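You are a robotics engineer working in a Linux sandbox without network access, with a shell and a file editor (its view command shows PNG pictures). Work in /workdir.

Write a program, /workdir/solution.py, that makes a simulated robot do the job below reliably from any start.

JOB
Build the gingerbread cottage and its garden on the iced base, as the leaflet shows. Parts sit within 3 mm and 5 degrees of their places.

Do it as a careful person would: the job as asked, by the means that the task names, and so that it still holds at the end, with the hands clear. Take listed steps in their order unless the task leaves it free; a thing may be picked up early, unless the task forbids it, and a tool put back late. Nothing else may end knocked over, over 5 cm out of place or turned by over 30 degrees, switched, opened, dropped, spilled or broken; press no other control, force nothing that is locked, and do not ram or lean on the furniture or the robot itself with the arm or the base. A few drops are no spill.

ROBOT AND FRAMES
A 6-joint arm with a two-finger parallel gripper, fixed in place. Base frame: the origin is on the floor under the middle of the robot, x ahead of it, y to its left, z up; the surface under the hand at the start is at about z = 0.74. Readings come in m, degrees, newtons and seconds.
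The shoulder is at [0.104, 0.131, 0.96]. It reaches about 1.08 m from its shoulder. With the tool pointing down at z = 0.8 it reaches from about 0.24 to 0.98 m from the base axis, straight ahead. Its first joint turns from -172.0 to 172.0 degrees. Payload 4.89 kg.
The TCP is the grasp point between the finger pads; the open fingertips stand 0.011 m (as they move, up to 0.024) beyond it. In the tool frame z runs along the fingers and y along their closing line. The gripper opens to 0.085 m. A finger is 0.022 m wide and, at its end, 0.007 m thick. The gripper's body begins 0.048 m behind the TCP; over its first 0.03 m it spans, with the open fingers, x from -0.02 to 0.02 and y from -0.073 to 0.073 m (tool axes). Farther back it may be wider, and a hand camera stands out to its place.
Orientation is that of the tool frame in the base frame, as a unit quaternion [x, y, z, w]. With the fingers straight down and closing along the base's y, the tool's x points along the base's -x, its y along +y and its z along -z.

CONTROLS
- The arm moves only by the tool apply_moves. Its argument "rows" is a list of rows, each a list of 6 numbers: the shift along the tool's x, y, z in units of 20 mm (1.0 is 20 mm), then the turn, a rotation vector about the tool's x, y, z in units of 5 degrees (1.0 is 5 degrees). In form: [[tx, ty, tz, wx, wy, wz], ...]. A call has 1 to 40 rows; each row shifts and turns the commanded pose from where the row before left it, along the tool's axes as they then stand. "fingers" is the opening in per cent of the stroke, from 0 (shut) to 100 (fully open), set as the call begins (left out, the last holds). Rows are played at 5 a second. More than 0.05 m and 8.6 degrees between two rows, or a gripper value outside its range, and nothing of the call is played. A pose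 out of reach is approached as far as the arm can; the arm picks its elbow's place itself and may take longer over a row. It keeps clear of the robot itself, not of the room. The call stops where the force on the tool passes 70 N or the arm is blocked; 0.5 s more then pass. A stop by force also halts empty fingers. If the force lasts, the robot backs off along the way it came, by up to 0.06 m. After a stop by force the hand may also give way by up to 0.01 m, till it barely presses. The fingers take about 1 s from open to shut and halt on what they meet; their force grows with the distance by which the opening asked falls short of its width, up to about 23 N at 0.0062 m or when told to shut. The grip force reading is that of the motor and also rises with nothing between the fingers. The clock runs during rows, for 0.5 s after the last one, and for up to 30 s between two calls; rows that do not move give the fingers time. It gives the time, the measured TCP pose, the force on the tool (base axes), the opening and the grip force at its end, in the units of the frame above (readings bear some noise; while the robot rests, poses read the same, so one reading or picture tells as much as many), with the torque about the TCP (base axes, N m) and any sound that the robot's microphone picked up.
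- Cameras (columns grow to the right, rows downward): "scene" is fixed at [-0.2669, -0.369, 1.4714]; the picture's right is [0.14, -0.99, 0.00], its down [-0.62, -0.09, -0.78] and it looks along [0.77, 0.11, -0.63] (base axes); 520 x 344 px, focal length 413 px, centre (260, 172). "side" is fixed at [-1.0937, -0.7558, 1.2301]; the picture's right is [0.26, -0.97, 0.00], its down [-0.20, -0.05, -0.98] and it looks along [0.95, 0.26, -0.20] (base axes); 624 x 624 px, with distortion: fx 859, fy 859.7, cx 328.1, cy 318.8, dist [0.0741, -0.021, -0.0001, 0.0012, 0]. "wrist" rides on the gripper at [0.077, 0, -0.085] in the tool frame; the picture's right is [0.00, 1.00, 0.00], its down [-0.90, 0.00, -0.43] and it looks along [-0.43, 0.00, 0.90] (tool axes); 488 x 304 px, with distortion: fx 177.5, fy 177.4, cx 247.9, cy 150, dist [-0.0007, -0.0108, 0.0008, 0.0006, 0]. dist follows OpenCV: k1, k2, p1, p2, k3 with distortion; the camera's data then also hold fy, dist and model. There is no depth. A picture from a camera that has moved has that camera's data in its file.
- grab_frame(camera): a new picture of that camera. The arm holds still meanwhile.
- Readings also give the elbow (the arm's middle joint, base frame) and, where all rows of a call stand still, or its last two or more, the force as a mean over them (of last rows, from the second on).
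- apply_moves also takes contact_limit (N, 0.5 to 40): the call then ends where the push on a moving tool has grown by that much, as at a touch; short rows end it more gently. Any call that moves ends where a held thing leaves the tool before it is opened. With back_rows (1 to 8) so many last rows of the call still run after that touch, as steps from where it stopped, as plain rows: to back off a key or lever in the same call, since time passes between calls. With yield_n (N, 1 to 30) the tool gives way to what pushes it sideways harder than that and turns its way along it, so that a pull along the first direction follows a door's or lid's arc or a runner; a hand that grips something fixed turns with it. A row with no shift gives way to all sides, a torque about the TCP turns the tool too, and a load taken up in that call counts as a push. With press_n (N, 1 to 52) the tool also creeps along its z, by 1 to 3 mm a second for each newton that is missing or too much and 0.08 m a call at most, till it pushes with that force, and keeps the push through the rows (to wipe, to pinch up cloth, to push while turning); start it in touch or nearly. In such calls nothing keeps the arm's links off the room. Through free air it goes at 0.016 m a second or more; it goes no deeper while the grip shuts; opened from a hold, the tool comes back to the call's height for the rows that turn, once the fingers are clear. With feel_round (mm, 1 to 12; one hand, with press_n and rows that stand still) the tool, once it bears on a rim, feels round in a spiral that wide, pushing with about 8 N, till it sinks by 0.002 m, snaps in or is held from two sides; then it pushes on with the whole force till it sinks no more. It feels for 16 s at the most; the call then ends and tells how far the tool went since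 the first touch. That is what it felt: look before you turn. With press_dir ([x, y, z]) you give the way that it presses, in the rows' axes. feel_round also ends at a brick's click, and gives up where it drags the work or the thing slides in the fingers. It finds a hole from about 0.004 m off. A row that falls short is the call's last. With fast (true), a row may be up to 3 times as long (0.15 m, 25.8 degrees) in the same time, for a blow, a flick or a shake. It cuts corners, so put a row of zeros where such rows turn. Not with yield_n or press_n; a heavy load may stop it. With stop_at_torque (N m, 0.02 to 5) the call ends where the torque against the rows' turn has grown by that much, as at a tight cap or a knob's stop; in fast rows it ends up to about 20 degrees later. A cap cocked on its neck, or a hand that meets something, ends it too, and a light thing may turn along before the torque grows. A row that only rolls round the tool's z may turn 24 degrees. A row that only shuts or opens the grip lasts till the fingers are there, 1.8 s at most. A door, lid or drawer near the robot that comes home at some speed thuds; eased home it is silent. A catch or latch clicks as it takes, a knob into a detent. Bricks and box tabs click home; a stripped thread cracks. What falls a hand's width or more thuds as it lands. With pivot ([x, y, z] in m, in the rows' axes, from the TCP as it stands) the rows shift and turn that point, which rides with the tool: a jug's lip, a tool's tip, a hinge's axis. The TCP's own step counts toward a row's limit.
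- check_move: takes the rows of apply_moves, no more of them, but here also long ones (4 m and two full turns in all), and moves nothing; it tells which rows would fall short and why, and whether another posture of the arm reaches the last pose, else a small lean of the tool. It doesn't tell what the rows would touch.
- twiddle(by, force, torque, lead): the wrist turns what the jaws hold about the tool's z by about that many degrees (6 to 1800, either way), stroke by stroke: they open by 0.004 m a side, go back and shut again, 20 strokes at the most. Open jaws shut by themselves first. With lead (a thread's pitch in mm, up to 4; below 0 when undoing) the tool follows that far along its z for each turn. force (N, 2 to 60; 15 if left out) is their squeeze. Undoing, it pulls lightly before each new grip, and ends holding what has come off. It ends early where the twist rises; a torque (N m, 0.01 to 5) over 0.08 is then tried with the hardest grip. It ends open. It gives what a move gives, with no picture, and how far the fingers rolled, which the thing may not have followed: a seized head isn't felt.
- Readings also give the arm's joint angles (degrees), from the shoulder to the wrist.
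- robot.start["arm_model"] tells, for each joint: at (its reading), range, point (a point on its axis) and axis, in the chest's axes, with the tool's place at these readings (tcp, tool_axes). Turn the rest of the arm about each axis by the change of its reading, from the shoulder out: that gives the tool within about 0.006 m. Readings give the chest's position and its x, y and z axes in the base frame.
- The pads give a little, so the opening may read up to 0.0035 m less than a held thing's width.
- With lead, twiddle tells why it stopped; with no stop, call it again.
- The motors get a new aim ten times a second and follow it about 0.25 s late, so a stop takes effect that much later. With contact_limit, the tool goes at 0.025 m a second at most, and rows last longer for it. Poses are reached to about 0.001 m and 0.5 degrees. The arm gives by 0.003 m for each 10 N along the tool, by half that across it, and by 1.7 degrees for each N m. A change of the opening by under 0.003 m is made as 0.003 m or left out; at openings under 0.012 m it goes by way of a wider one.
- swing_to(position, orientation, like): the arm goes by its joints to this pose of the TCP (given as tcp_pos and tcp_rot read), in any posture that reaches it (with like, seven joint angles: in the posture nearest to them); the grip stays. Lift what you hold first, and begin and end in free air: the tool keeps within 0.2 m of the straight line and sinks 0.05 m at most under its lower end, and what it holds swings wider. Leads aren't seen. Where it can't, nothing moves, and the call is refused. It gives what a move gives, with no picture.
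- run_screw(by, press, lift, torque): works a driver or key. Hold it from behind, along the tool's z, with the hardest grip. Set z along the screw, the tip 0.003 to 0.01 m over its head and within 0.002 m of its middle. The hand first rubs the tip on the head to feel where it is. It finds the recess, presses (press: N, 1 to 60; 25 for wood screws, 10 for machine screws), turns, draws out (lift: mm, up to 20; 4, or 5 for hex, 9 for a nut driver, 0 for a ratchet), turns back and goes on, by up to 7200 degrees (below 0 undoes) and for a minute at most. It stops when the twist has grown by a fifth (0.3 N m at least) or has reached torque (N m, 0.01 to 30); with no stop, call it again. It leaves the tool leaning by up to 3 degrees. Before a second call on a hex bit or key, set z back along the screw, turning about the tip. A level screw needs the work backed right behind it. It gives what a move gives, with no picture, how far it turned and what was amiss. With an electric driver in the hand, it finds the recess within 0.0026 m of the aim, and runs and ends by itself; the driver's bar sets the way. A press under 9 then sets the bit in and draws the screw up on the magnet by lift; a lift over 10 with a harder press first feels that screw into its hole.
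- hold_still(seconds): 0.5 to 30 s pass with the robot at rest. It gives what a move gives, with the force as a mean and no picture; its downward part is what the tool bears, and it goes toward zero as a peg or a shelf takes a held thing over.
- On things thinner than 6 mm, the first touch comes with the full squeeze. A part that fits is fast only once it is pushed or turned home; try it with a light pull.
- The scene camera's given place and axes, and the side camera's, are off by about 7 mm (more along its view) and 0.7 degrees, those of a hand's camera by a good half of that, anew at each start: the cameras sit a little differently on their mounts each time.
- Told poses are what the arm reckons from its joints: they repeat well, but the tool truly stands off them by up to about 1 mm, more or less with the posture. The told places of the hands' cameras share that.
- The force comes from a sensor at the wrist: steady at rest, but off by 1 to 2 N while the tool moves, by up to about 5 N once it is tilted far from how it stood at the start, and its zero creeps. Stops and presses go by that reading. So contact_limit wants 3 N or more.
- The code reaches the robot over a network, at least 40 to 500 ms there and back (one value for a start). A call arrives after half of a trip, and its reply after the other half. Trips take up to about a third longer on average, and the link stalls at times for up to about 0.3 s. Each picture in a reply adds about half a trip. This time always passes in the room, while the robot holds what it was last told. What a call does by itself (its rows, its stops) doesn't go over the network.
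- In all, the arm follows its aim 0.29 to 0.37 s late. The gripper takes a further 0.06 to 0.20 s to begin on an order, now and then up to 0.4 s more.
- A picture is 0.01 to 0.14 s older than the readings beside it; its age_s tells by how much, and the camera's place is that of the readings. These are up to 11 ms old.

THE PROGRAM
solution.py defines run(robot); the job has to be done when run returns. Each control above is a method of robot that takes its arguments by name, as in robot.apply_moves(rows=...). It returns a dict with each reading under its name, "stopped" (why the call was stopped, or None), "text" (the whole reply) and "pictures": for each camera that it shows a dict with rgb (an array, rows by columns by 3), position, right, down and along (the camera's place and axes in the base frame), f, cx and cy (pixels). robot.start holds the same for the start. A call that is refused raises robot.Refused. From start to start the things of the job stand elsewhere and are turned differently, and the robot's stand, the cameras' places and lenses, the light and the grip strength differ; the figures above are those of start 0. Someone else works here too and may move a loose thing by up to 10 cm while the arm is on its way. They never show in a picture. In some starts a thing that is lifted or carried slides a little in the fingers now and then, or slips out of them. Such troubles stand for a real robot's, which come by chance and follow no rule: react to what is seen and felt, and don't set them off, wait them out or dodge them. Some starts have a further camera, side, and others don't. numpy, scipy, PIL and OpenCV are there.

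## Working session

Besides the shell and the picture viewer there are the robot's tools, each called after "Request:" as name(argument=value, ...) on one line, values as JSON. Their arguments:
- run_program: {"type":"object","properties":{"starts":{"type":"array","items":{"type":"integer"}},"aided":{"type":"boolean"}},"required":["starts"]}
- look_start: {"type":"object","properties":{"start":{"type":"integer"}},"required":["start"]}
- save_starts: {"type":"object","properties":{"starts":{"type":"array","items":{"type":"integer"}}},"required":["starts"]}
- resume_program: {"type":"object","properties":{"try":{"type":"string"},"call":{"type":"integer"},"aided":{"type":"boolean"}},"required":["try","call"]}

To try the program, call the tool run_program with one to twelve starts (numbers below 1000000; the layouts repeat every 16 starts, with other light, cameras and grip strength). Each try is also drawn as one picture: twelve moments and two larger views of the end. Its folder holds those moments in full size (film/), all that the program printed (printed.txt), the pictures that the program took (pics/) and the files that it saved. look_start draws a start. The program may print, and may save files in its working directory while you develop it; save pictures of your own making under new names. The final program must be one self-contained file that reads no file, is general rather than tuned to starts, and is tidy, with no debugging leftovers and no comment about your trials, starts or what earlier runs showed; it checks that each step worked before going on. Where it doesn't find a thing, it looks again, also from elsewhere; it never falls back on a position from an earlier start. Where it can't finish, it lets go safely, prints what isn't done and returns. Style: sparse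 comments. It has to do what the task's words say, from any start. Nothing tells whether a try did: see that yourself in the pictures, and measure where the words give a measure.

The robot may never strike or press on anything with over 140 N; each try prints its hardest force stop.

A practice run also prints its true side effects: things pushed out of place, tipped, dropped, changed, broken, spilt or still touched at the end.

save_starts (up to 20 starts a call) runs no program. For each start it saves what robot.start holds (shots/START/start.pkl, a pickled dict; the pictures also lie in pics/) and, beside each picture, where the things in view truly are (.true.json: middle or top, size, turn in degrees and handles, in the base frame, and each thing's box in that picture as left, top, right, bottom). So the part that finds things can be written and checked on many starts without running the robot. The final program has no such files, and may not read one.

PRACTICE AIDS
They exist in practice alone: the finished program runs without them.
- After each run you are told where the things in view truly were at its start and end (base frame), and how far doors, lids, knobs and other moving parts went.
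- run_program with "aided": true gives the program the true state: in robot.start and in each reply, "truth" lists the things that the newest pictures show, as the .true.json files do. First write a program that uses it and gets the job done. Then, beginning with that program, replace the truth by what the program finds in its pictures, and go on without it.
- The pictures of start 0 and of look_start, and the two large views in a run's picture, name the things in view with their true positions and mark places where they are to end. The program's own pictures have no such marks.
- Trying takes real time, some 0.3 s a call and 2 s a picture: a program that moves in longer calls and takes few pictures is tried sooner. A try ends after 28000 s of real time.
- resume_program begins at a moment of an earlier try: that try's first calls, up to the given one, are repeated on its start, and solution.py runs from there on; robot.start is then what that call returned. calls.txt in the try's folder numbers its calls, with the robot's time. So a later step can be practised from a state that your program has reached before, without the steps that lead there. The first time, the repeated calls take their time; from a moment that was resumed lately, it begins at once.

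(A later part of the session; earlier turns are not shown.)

Request:
run_program(starts=[21,25,24], aided=true)

```text
start 21: the program ran to its end; ended at 489 s after 273 calls; force stops 0; side effects: none; picture: runs/042_start21/film.png
truly, at the start (base frame, m): gingerbread wall middle [0.704, -0.138, 0.783], turned -135.0 degrees; gingerbread wall middle [0.753, -0.188, 0.783], turned -135.0 degrees; door gable middle [0.803, -0.237, 0.809], turned -135.0 degrees; window gable middle [0.852, -0.287, 0.809], turned -135.0 degrees; gingerbread roof middle [0.329, -0.527, 0.763], turned -45.0 degrees; gingerbread roof middle [0.399, -0.598, 0.763], turned -45.0 degrees; striped candy stick middle [0.283, -0.644, 0.77], turned -135.0 degrees; notched tree biscuit middle [0.477, -0.654, 0.791], turned -135.0 degrees; pointed tree biscuit middle [0.406, -0.725, 0.802], turned -135.0 degrees; orange lollipop middle [0.546, -0.215, 0.756], turned 75.0 degrees
truly, at the end (base frame, m): gingerbread wall middle [0.704, -0.138, 0.783], turned -135.0 degrees; gingerbread wall middle [0.753, -0.188, 0.783], turned -135.0 degrees; door gable middle [0.803, -0.237, 0.809], turned -135.0 degrees; window gable middle [0.852, -0.287, 0.809], turned -135.0 degrees; gingerbread roof middle [0.329, -0.527, 0.763], turned -45.0 degrees; gingerbread roof middle [0.399, -0.598, 0.763], turned -45.0 degrees; striped candy stick middle [0.283, -0.644, 0.77], turned -135.0 degrees; notched tree biscuit middle [0.474, -0.65, 0.791], turned -135.0 degrees; pointed tree biscuit middle [0.406, -0.725, 0.802], turned -135.0 degrees; orange lollipop middle [0.545, -0.52, 0.798], turned 180.0 degrees; iced cottage base middle [0.562, -0.421, 0.759], turned -135.0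 degrees; grey biscuit board middle [0.562, -0.421, 0.755], turned -135.0 degrees
                                                                                                                                                                                                                                                                                                                                                                                                                                                                                                                                                                                                                                                                                                                                                                                                                                                                                                                                                                                                                                                                                                                                                                                                                                                                                                                                                                                                                                                                                                                                                                                                                                                                                                                                                                                                                                                                                                                                                                                                                                                                                                                                                                                                                                                                                                                                                                                                              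 
END t=489 cpu 36 views 87 not done: ['right wall', 'left wall', 'window gable', 'door gable', 'left roof', 'right roof', 'candy stick', 'notched tree', 'pointed tree', 'lollipop']

start 25: the program ran to its end; ended at 557 s after 287 calls; force stops 0; side effects: none; picture: runs/042_start25/film.png
truly, at the start (base frame, m): gingerbread wall middle [0.704, -0.067, 0.783], turned -135.0 degrees; gingerbread wall middle [0.753, -0.117, 0.783], turned -135.0 degrees; door gable middle [0.803, -0.166, 0.809], turned -135.0 degrees; window gable middle [0.852, -0.216, 0.809], turned -135.0 degrees; gingerbread roof middle [0.329, -0.456, 0.763], turned -45.0 degrees; gingerbread roof middle [0.4, -0.527, 0.763], turned -45.0 degrees; striped candy stick middle [0.283, -0.573, 0.77], turned -135.0 degrees; notched tree biscuit middle [0.477, -0.583, 0.791], turned -135.0 degrees; pointed tree biscuit middle [0.407, -0.654, 0.802], turned -135.0 degrees; orange lollipop middle [0.735, -0.242, 0.76], turned -150.0 degrees
truly, at the end (base frame, m): gingerbread wall middle [0.704, -0.067, 0.783], turned -135.0 degrees; gingerbread wall middle [0.753, -0.117, 0.783], turned -135.0 degrees; door gable middle [0.803, -0.166, 0.809], turned -135.0 degrees; window gable middle [0.852, -0.216, 0.809], turned -135.0 degrees; gingerbread roof middle [0.329, -0.456, 0.763], turned -45.0 degrees; gingerbread roof middle [0.4, -0.527, 0.763], turned -45.0 degrees; striped candy stick middle [0.283, -0.573, 0.77], turned -135.0 degrees; notched tree biscuit middle [0.477, -0.583, 0.791], turned -135.0 degrees; pointed tree biscuit middle [0.407, -0.654, 0.802], turned -135.0 degrees; orange lollipop middle [0.533, -0.445, 0.798], turned -166.0 degrees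; iced cottage base middle [0.562, -0.35, 0.759], turned -135.0 degrees; grey biscuit board middle [0.562, -0.35, 0.755], turned -135.0 degrees; cottage leaflet middle [0.88, -0.439, 0.873], turned -140.0 degrees
                                                                                                                                                                                                                                                                                                                                                                                                                                                                                                                                                                                                                                                                                                                                                                                                                                                                                                                                                                                                                                                                                                                                                                                                                                                                                                                                                                                                                                                                                                                                                                                                                                                                                                                                                                                                                                                                                                                                                                                                                                                                                                                                                                                                                                                                           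                                                                                                                                    
END t=556 cpu 33 views 90 not done: ['right wall', 'left wall', 'window gable', 'door gable', 'left roof', 'right roof', 'candy stick', 'notched tree', 'pointed tree', 'lollipop']

start 24: the program ran to its end; ended at 555 s after 274 calls; force stops 0; side effects: none; picture: runs/042_start24/film.png
truly, at the start (base frame, m): gingerbread wall middle [0.633, -0.138, 0.783], turned -135.0 degrees; gingerbread wall middle [0.682, -0.188, 0.783], turned -135.0 degrees; door gable middle [0.732, -0.237, 0.809], turned -135.0 degrees; window gable middle [0.781, -0.287, 0.809], turned -135.0 degrees; gingerbread roof middle [0.258, -0.527, 0.763], turned -45.0 degrees; gingerbread roof middle [0.329, -0.598, 0.763], turned -45.0 degrees; striped candy stick middle [0.212, -0.644, 0.77], turned -135.0 degrees; notched tree biscuit middle [0.406, -0.654, 0.791], turned -135.0 degrees; pointed tree biscuit middle [0.336, -0.725, 0.802], turned -135.0 degrees; orange lollipop middle [0.688, -0.359, 0.76], turned 62.0 degrees; iced cottage base middle [0.491, -0.421, 0.759], turned -135.0 degrees; grey biscuit board middle [0.491, -0.421, 0.755], turned -135.0 degrees
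truly, at the end (base frame, m): gingerbread wall middle [0.633, -0.138, 0.783], turned -135.0 degrees; gingerbread wall middle [0.682, -0.188, 0.783], turned -135.0 degrees; door gable middle [0.732, -0.237, 0.809], turned -135.0 degrees; window gable middle [0.781, -0.287, 0.809], turned -135.0 degrees; gingerbread roof middle [0.258, -0.527, 0.763], turned -45.0 degrees; gingerbread roof middle [0.329, -0.598, 0.763], turned -45.0 degrees; striped candy stick middle [0.212, -0.644, 0.77], turned -135.0 degrees; notched tree biscuit middle [0.407, -0.654, 0.791], turned -135.0 degrees; pointed tree biscuit middle [0.336, -0.725, 0.802], turned -135.0 degrees; orange lollipop middle [0.461, -0.516, 0.798], turned 123.0 degrees; iced cottage base middle [0.491, -0.421, 0.759], turned -135.0 degrees; grey biscuit board middle [0.491, -0.421, 0.755], turned -135.0 degrees
                                                                                                                                                                                                                                                                                                                                                                                                                                                                                                                                                                                                                                                                                                                                                                                                                                                                                                                                                                                                                                                                                                                                                                                                                                                                                                                                                                                                                                                                                                                                                                           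                                                                                                                                                                                                                                                                                                                                                                                                                                                                                                                                                                                                                                                                                                                                                                                                                                    
END t=555 cpu 41 views 87 not done: ['right wall', 'left wall', 'window gable', 'door gable', 'left roof', 'right roof', 'candy stick', 'notched tree', 'pointed tree', 'lollipop']
```

```bash
cd /workdir; grep -E "^RES|^lollipop" runs/042_start*/printed.txt; cat tmp/lodge.py; wc -l src/*.py
```

```text
runs/042_start21/printed.txt:RES lead 1.5 shift 1.6 true [-4.2 -6.8] tilt 12 | est ball [ -5.6 -11.7]  ('at', [0.7, 1.4, -0.1], 'F', [-0.4, 0.9, 1.4], 'dir', [-0.6, -0.4])
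runs/042_start21/printed.txt:RES lead 1.5 shift 1.6 true [-2.1 -6.1] tilt 12 | est ball [ -3.4 -11.7]  ('at', [1.1, 1.0, 0.8], 'F', [1.3, 1.1, 1.6], 'dir', [-0.4, -0.4])
runs/042_start21/printed.txt:RES lead 1.5 shift 0.9 true [-2.1 -6.1] tilt 11 | est ball [ -3.4 -11.5]  ('at', [0.7, 0.6, 0.4], 'F', [-0.6, 1.0, 4.1], 'dir', [-0.5, -0.3])
runs/042_start21/printed.txt:RES lead 1.5 shift 2.3 true [0.8 6.6] tilt 11 | est ball [ 1.1 11.1]  ('at', [2.3, 2.2, 0.6], 'F', [0.8, 0.5, 0.9], 'dir', [-0.3, -0.5])
runs/042_start21/printed.txt:RES lead 0.0 shift 1.6 true [6.4 6.6] tilt 15 | est ball [11.2 10.7]  ('at', [1.7, 0.4, 0.8], 'F', [0.6, 1.2, 3.9], 'dir', [-0.6, -0.2])
runs/042_start21/printed.txt:lollipop: the fingers met something
runs/042_start21/printed.txt:RES lead 3.0 shift 1.6 true [6.4 6.6] tilt 15 | est ball [11.6 10.8]  ('at', [1.7, 0.4, 0.8], 'F', [0.6, 1.2, 3.9], 'dir', [-0.6, -0.2])
runs/042_start21/printed.txt:RES lead 1.5 shift 1.6 true [ 6.4 -3.3] tilt 12 | est ball [11.2 -5.4]  ('at', [1.4, -1.7, 0.4], 'F', [1.6, -2.2, -0.4], 'dir', [-0.6, -0.0])
runs/042_start21/printed.txt:RES lead 1.5 shift 0.9 true [-5.6 -6.8] tilt 14 | est ball [ -8.1 -11.9]  ('at', [1.5, -0.0, 0.2], 'F', [-0.2, 1.0, 0.5], 'dir', [-0.4, -0.4])
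runs/042_start21/printed.txt:RES lead 1.5 shift 2.3 true [1.5 1.7] tilt 2 | est ball [2.  1.9]  ('at', [2.4, 1.8, 0.6], 'F', [-0.9, 1.7, 2.1], 'dir', [-0.6, -0.2])
runs/042_start21/printed.txt:RES lead 0.0 shift 1.6 true [2.2 6.6] tilt 11 | est ball [ 4. 11.]  ('at', [1.5, 1.3, 0.7], 'F', [0.2, -0.3, -0.1], 'dir', [-0.6, -0.3])
runs/042_start21/printed.txt:RES lead 3.0 shift 1.6 true [ 6.4 -6.1] tilt 14 | est ball [11.  -9.9]  ('at', [1.6, -2.1, 0.9], 'F', [2.4, -2.2, 0.0], 'dir', [-0.6, -0.0])
runs/042_start21/printed.txt:RES lead 1.5 shift 1.6 true [2.2 6.6] tilt 11 | est ball [ 3.9 10.7]  ('at', [1.4, 0.6, 0.3], 'F', [0.4, 0.4, 0.3], 'dir', [-0.5, -0.3])
runs/042_start21/printed.txt:RES lead 1.5 shift 0.9 true [-0.6 -0.4] tilt 0 | est ball [ 0.1 -0.8] ok ('at', [0.7, -1.5, 0.7], 'F', [1.1, -3.4, 0.1], 'dir', [-0.6, 0.2])
runs/042_start21/printed.txt:RES lead 1.5 shift 2.3 true [5.  6.6] tilt 14 | est ball [ 9.5 10.8]  ('at', [2.5, 1.9, 0.8], 'F', [1.2, 0.7, 4.4], 'dir', [-0.4, -0.4])
runs/042_start21/printed.txt:RES lead 0.0 shift 1.6 true [ 6.4 -6.1] tilt 15 | est ball [ 11.  -11.3]  ('at', [2.7, -1.3, 0.9], 'F', [1.8, -2.5, 1.1], 'dir', [-0.6, 0.2])
runs/042_start21/printed.txt:RES lead 3.0 shift 1.6 true [0.1 5.9] tilt 11 | est ball [ 1.4 10.8]  ('at', [1.6, 0.9, 0.3], 'F', [0.1, -0.1, 0.3], 'dir', [-0.4, -0.4])
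runs/042_start24/printed.txt:RES lead 1.5 shift 1.6 true [ 0.3 -0.1] tilt 0 | est ball [1. 0.] ok ('at', [2.0, 1.3, 0.4], 'F', [-0.8, 1.6, -1.6], 'dir', [-0.8, -0.0])
runs/042_start24/printed.txt:RES lead 1.5 shift 1.6 true [0.3 5.6] tilt 9 | est ball [1.  9.2]  ('at', [1.8, 1.7, 0.7], 'F', [2.9, -0.1, -0.2], 'dir', [-0.4, -0.4])
runs/042_start24/printed.txt:RES lead 1.5 shift 0.9 true [0.3 5.6] tilt 10 | est ball [2.3 9.5]  ('at', [1.3, 1.1, 0.7], 'F', [0.5, -1.1, -1.1], 'dir', [-0.5, -0.3])
runs/042_start24/printed.txt:RES lead 1.5 shift 2.3 true [3.1 5.6] tilt 11 | est ball [6.4 9.4]  ('at', [3.0, 2.1, 0.7], 'F', [-1.1, 0.3, -1.2], 'dir', [-0.6, -0.1])
runs/042_start24/printed.txt:RES lead 0.0 shift 1.6 true [4.5 5.6] tilt 12 | est ball [7.6 9.2]  ('at', [2.1, 1.3, 0.3], 'F', [0.6, 0.0, 2.1], 'dir', [-0.6, -0.3])
runs/042_start24/printed.txt:lollipop: the fingers met something
runs/042_start24/printed.txt:RES lead 3.0 shift 1.6 true [4.5 5.6] tilt 12 | est ball [7.7 9.5]  ('at', [2.1, 1.3, 0.3], 'F', [0.6, 0.0, 2.1], 'dir', [-0.6, -0.3])
runs/042_start24/printed.txt:RES lead 1.5 shift 1.6 true [5.2 4.9] tilt 13 | est ball [10.5  8.4]  ('at', [1.7, 1.2, 0.3], 'F', [-0.9, 1.5, -1.2], 'dir', [-0.6, 0.0])
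runs/042_start24/printed.txt:RES lead 1.5 shift 0.9 true [-0.4 -0.8] tilt 0 | est ball [ 0.3 -0.7] ok ('at', [1.5, 0.4, 0.5], 'F', [2.1, -1.9, -2.1], 'dir', [-0.6, 0.1])
runs/042_start24/printed.txt:RES lead 1.5 shift 2.3 true [0.3 1.3] tilt 2 | est ball [1.8 2.3]  ('at', [2.5, 2.0, 0.7], 'F', [0.2, 0.7, 1.9], 'dir', [-0.5, -0.3])
runs/042_start24/printed.txt:RES lead 0.0 shift 1.6 true [3.1 5.6] tilt 11 | est ball [6.8 9.4]  ('at', [1.6, 1.6, 0.8], 'F', [0.2, 0.0, 1.2], 'dir', [-0.6, -0.2])
runs/042_start24/printed.txt:RES lead 3.0 shift 1.6 true [ 5.9 -0.1] tilt 10 | est ball [10.2 -0.1]  ('at', [1.9, -1.1, 0.3], 'F', [1.0, -1.5, -2.6], 'dir', [-0.5, 0.3])
runs/042_start24/printed.txt:RES lead 1.5 shift 1.6 true [0.3 1.3] tilt 2 | est ball [1.5 2.2] ok ('at', [1.9, 1.5, 0.5], 'F', [0.4, 0.0, -1.1], 'dir', [-0.4, -0.4])
runs/042_start24/printed.txt:RES lead 1.5 shift 0.9 true [ 0.3 -0.1] tilt 0 | est ball [ 0.5 -0.2] ok ('at', [0.3, 0.4, 0.2], 'F', [-1.1, 0.1, 1.4], 'dir', [-0.6, 0.0])
runs/042_start24/printed.txt:RES lead 1.5 shift 2.3 true [0.3 5.6] tilt 10 | est ball [1.2 9.9]  ('at', [1.8, 2.2, 1.0], 'F', [1.8, 0.1, 0.3], 'dir', [0.0, -0.6])
runs/042_start24/printed.txt:RES lead 0.0 shift 1.6 true [-0.4  0.6] tilt 1 | est ball [0.4 1. ] ok ('at', [1.5, 1.2, 0.8], 'F', [1.2, -0.8, -2.6], 'dir', [-0.6, -0.0])
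runs/042_start24/printed.txt:RES lead 3.0 shift 1.6 true [ 6.6 -6.5] tilt 14 | est ball [ 10.9 -11. ]  ('at', [1.8, -1.5, 0.8], 'F', [2.4, -2.8, -1.6], 'dir', [-0.6, 0.1])
runs/042_start25/printed.txt:RES lead 1.5 shift 1.6 true [-4.7 -0.8] tilt 9 | est ball [-9.1 -2.3]  ('at', [1.9, 1.1, -0.3], 'F', [-1.6, 0.8, 0.8], 'dir', [-0.4, -0.5])
runs/042_start25/printed.txt:RES lead 1.5 shift 1.6 true [1.7 5.6] tilt 9 | est ball [3.3 8.8]  ('at', [1.7, 0.6, 0.6], 'F', [-0.9, 0.0, 1.8], 'dir', [-0.4, -0.4])
runs/042_start25/printed.txt:RES lead 1.5 shift 0.9 true [1.  4.9] tilt 9 | est ball [1. 9.]  ('at', [1.0, 1.0, 0.4], 'F', [-0.6, 0.5, 1.0], 'dir', [-0.4, -0.4])
runs/042_start25/printed.txt:RES lead 1.5 shift 2.3 true [1.7 1.3] tilt 2 | est ball [2.9 0.9] ok ('at', [2.4, 1.5, 0.4], 'F', [-1.8, 0.5, 0.9], 'dir', [-0.5, -0.3])
runs/042_start25/printed.txt:RES lead 0.0 shift 1.6 true [1.7 5.6] tilt 9 | est ball [3.2 8.9]  ('at', [1.2, 0.7, 0.4], 'F', [-1.0, 0.9, 1.5], 'dir', [-0.5, -0.5])
runs/042_start25/printed.txt:RES lead 3.0 shift 1.6 true [3.8 4.8] tilt 11 | est ball [5.7 9.1]  ('at', [1.6, 1.3, 0.1], 'F', [-1.5, 0.8, 0.1], 'dir', [-0.6, -0.1])
runs/042_start25/printed.txt:RES lead 1.5 shift 1.6 true [ 5.9 -5.8] tilt 13 | est ball [ 9.8 -9.9]  ('at', [1.8, -1.4, 0.4], 'F', [1.8, -1.0, 0.6], 'dir', [-0.6, -0.0])
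runs/042_start25/printed.txt:RES lead 1.5 shift 0.9 true [ 0.3 -0.1] tilt 0 | est ball [ 0.1 -0.3] ok ('at', [0.9, -0.0, 0.4], 'F', [-0.8, -0.1, 1.8], 'dir', [-0.4, -0.4])
runs/042_start25/printed.txt:RES lead 1.5 shift 2.3 true [5.9 1.3] tilt 9 | est ball [10.   2.2]  ('at', [2.9, 1.4, 0.3], 'F', [-1.4, 0.1, 0.1], 'dir', [-0.5, -0.3])
runs/042_start25/printed.txt:RES lead 0.0 shift 1.6 true [6.  5.5] tilt 13 | est ball [9.8 8.7]  ('at', [1.7, 1.0, 0.6], 'F', [-1.1, 0.5, 1.0], 'dir', [-0.5, -0.5])
runs/042_start25/printed.txt:RES lead 3.0 shift 1.6 true [1.7 1.3] tilt 2 | est ball [2.3 1.5] ok ('at', [2.1, 1.1, 0.5], 'F', [-0.5, -0.2, 0.2], 'dir', [-0.4, -0.4])
runs/042_start25/printed.txt:RES lead 1.5 shift 1.6 true [6.  5.5] tilt 13 | est ball [9.8 8.9]  ('at', [1.7, 1.7, 0.5], 'F', [-1.6, -0.2, 1.0], 'dir', [-0.3, -0.5])
runs/042_start25/printed.txt:RES lead 1.5 shift 0.9 true [-4.7  0.6] tilt 9 | est ball [-9.2  0.7]  ('at', [1.5, 0.2, 0.0], 'F', [-0.8, 0.1, 0.4], 'dir', [-0.5, -0.3])
runs/042_start25/printed.txt:RES lead 1.5 shift 2.3 true [5.3 4.8] tilt 13 | est ball [9.3 8.9]  ('at', [2.9, 1.5, 0.5], 'F', [-1.0, 0.1, 4.3], 'dir', [-0.5, -0.3])
runs/042_start25/printed.txt:lollipop: the fingers met something
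runs/042_start25/printed.txt:RES lead 0.0 shift 1.6 true [5.3 4.8] tilt 13 | est ball [9.5 8.9]  ('at', [2.9, 1.5, 0.5], 'F', [-1.0, 0.1, 4.3], 'dir', [-0.5, -0.3])
runs/042_start25/printed.txt:RES lead 3.0 shift 1.6 true [ 5.9 -5.8] tilt 13 | est ball [  9.7 -10.3]  ('at', [2.1, -0.8, 0.4], 'F', [1.2, -1.2, -0.4], 'dir', [-0.6, 0.1])
def _run(robot):
    global LEAD, SHIFT
    b = Bench(robot); arm = b.arm
    b.survey(); b.parts = kit(b)
    take_stock(b)
    lol = b.parts[-1]
    def report():
        t = [t for t in _truth[0] if 'orange lolli' in t['name']][0]
        base = [t for t in _truth[0] if 'iced' in t['name']][0]
        c = (np.array(t['centre']) - base['centre']) * 1000 @ b.board[:3, :3] - (82, 52, 0)
        print('RES lead %.1f shift %.1f' % (LEAD, SHIFT), 'true', np.round(c[:2], 1), 'tilt', t['tilt'], '| est ball', np.round((inv(b.board @ lol.place) @ lol.pose)[:2, 3], 1), 'ok' if lol.in_place() else '', _last[0])
    _last = [None]
    rel = b.release
    def release():
        _last[0] = 'at', np.round((inv(b.board @ lol.place) @ arm.tool @ b.held)[:3, 3], 1).tolist(), 'F', arm.force.tolist(), 'dir', np.round((inv(b.board) @ arm.tool)[:2, 2], 1).tolist()
        rel()
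    b.release = release
    for k in range(12):
        try:
            if b.load is None:
                if lol.pose is None or not lol.confirm(): lol.hunt()
                if lol.in_hole(): break
            lol.work()
        except Trouble as t:
            print('lollipop:', t)
            if isinstance(t, Slipped): b.lose_load()
            b.back_off()
    report()
    for p in b.parts[4:-1]: p.pose = b.board @ p.place
    for LEAD, SHIFT in [(1.5, 1.6), (1.5, 0.9), (1.5, 2.3), (0, 1.6), (3, 1.6)] * 3:
        try:
            lol.straighten()
        except Trouble as t:
            print('lollipop:', t); b.back_off()
        lol.confirm(); report()
  265 src/10_geometry.py
  387 src/20_vision.py
  153 src/30_arm.py
  375 src/40_bench.py
  702 src/50_parts.py
   99 src/dbg.py
 1981 total
```

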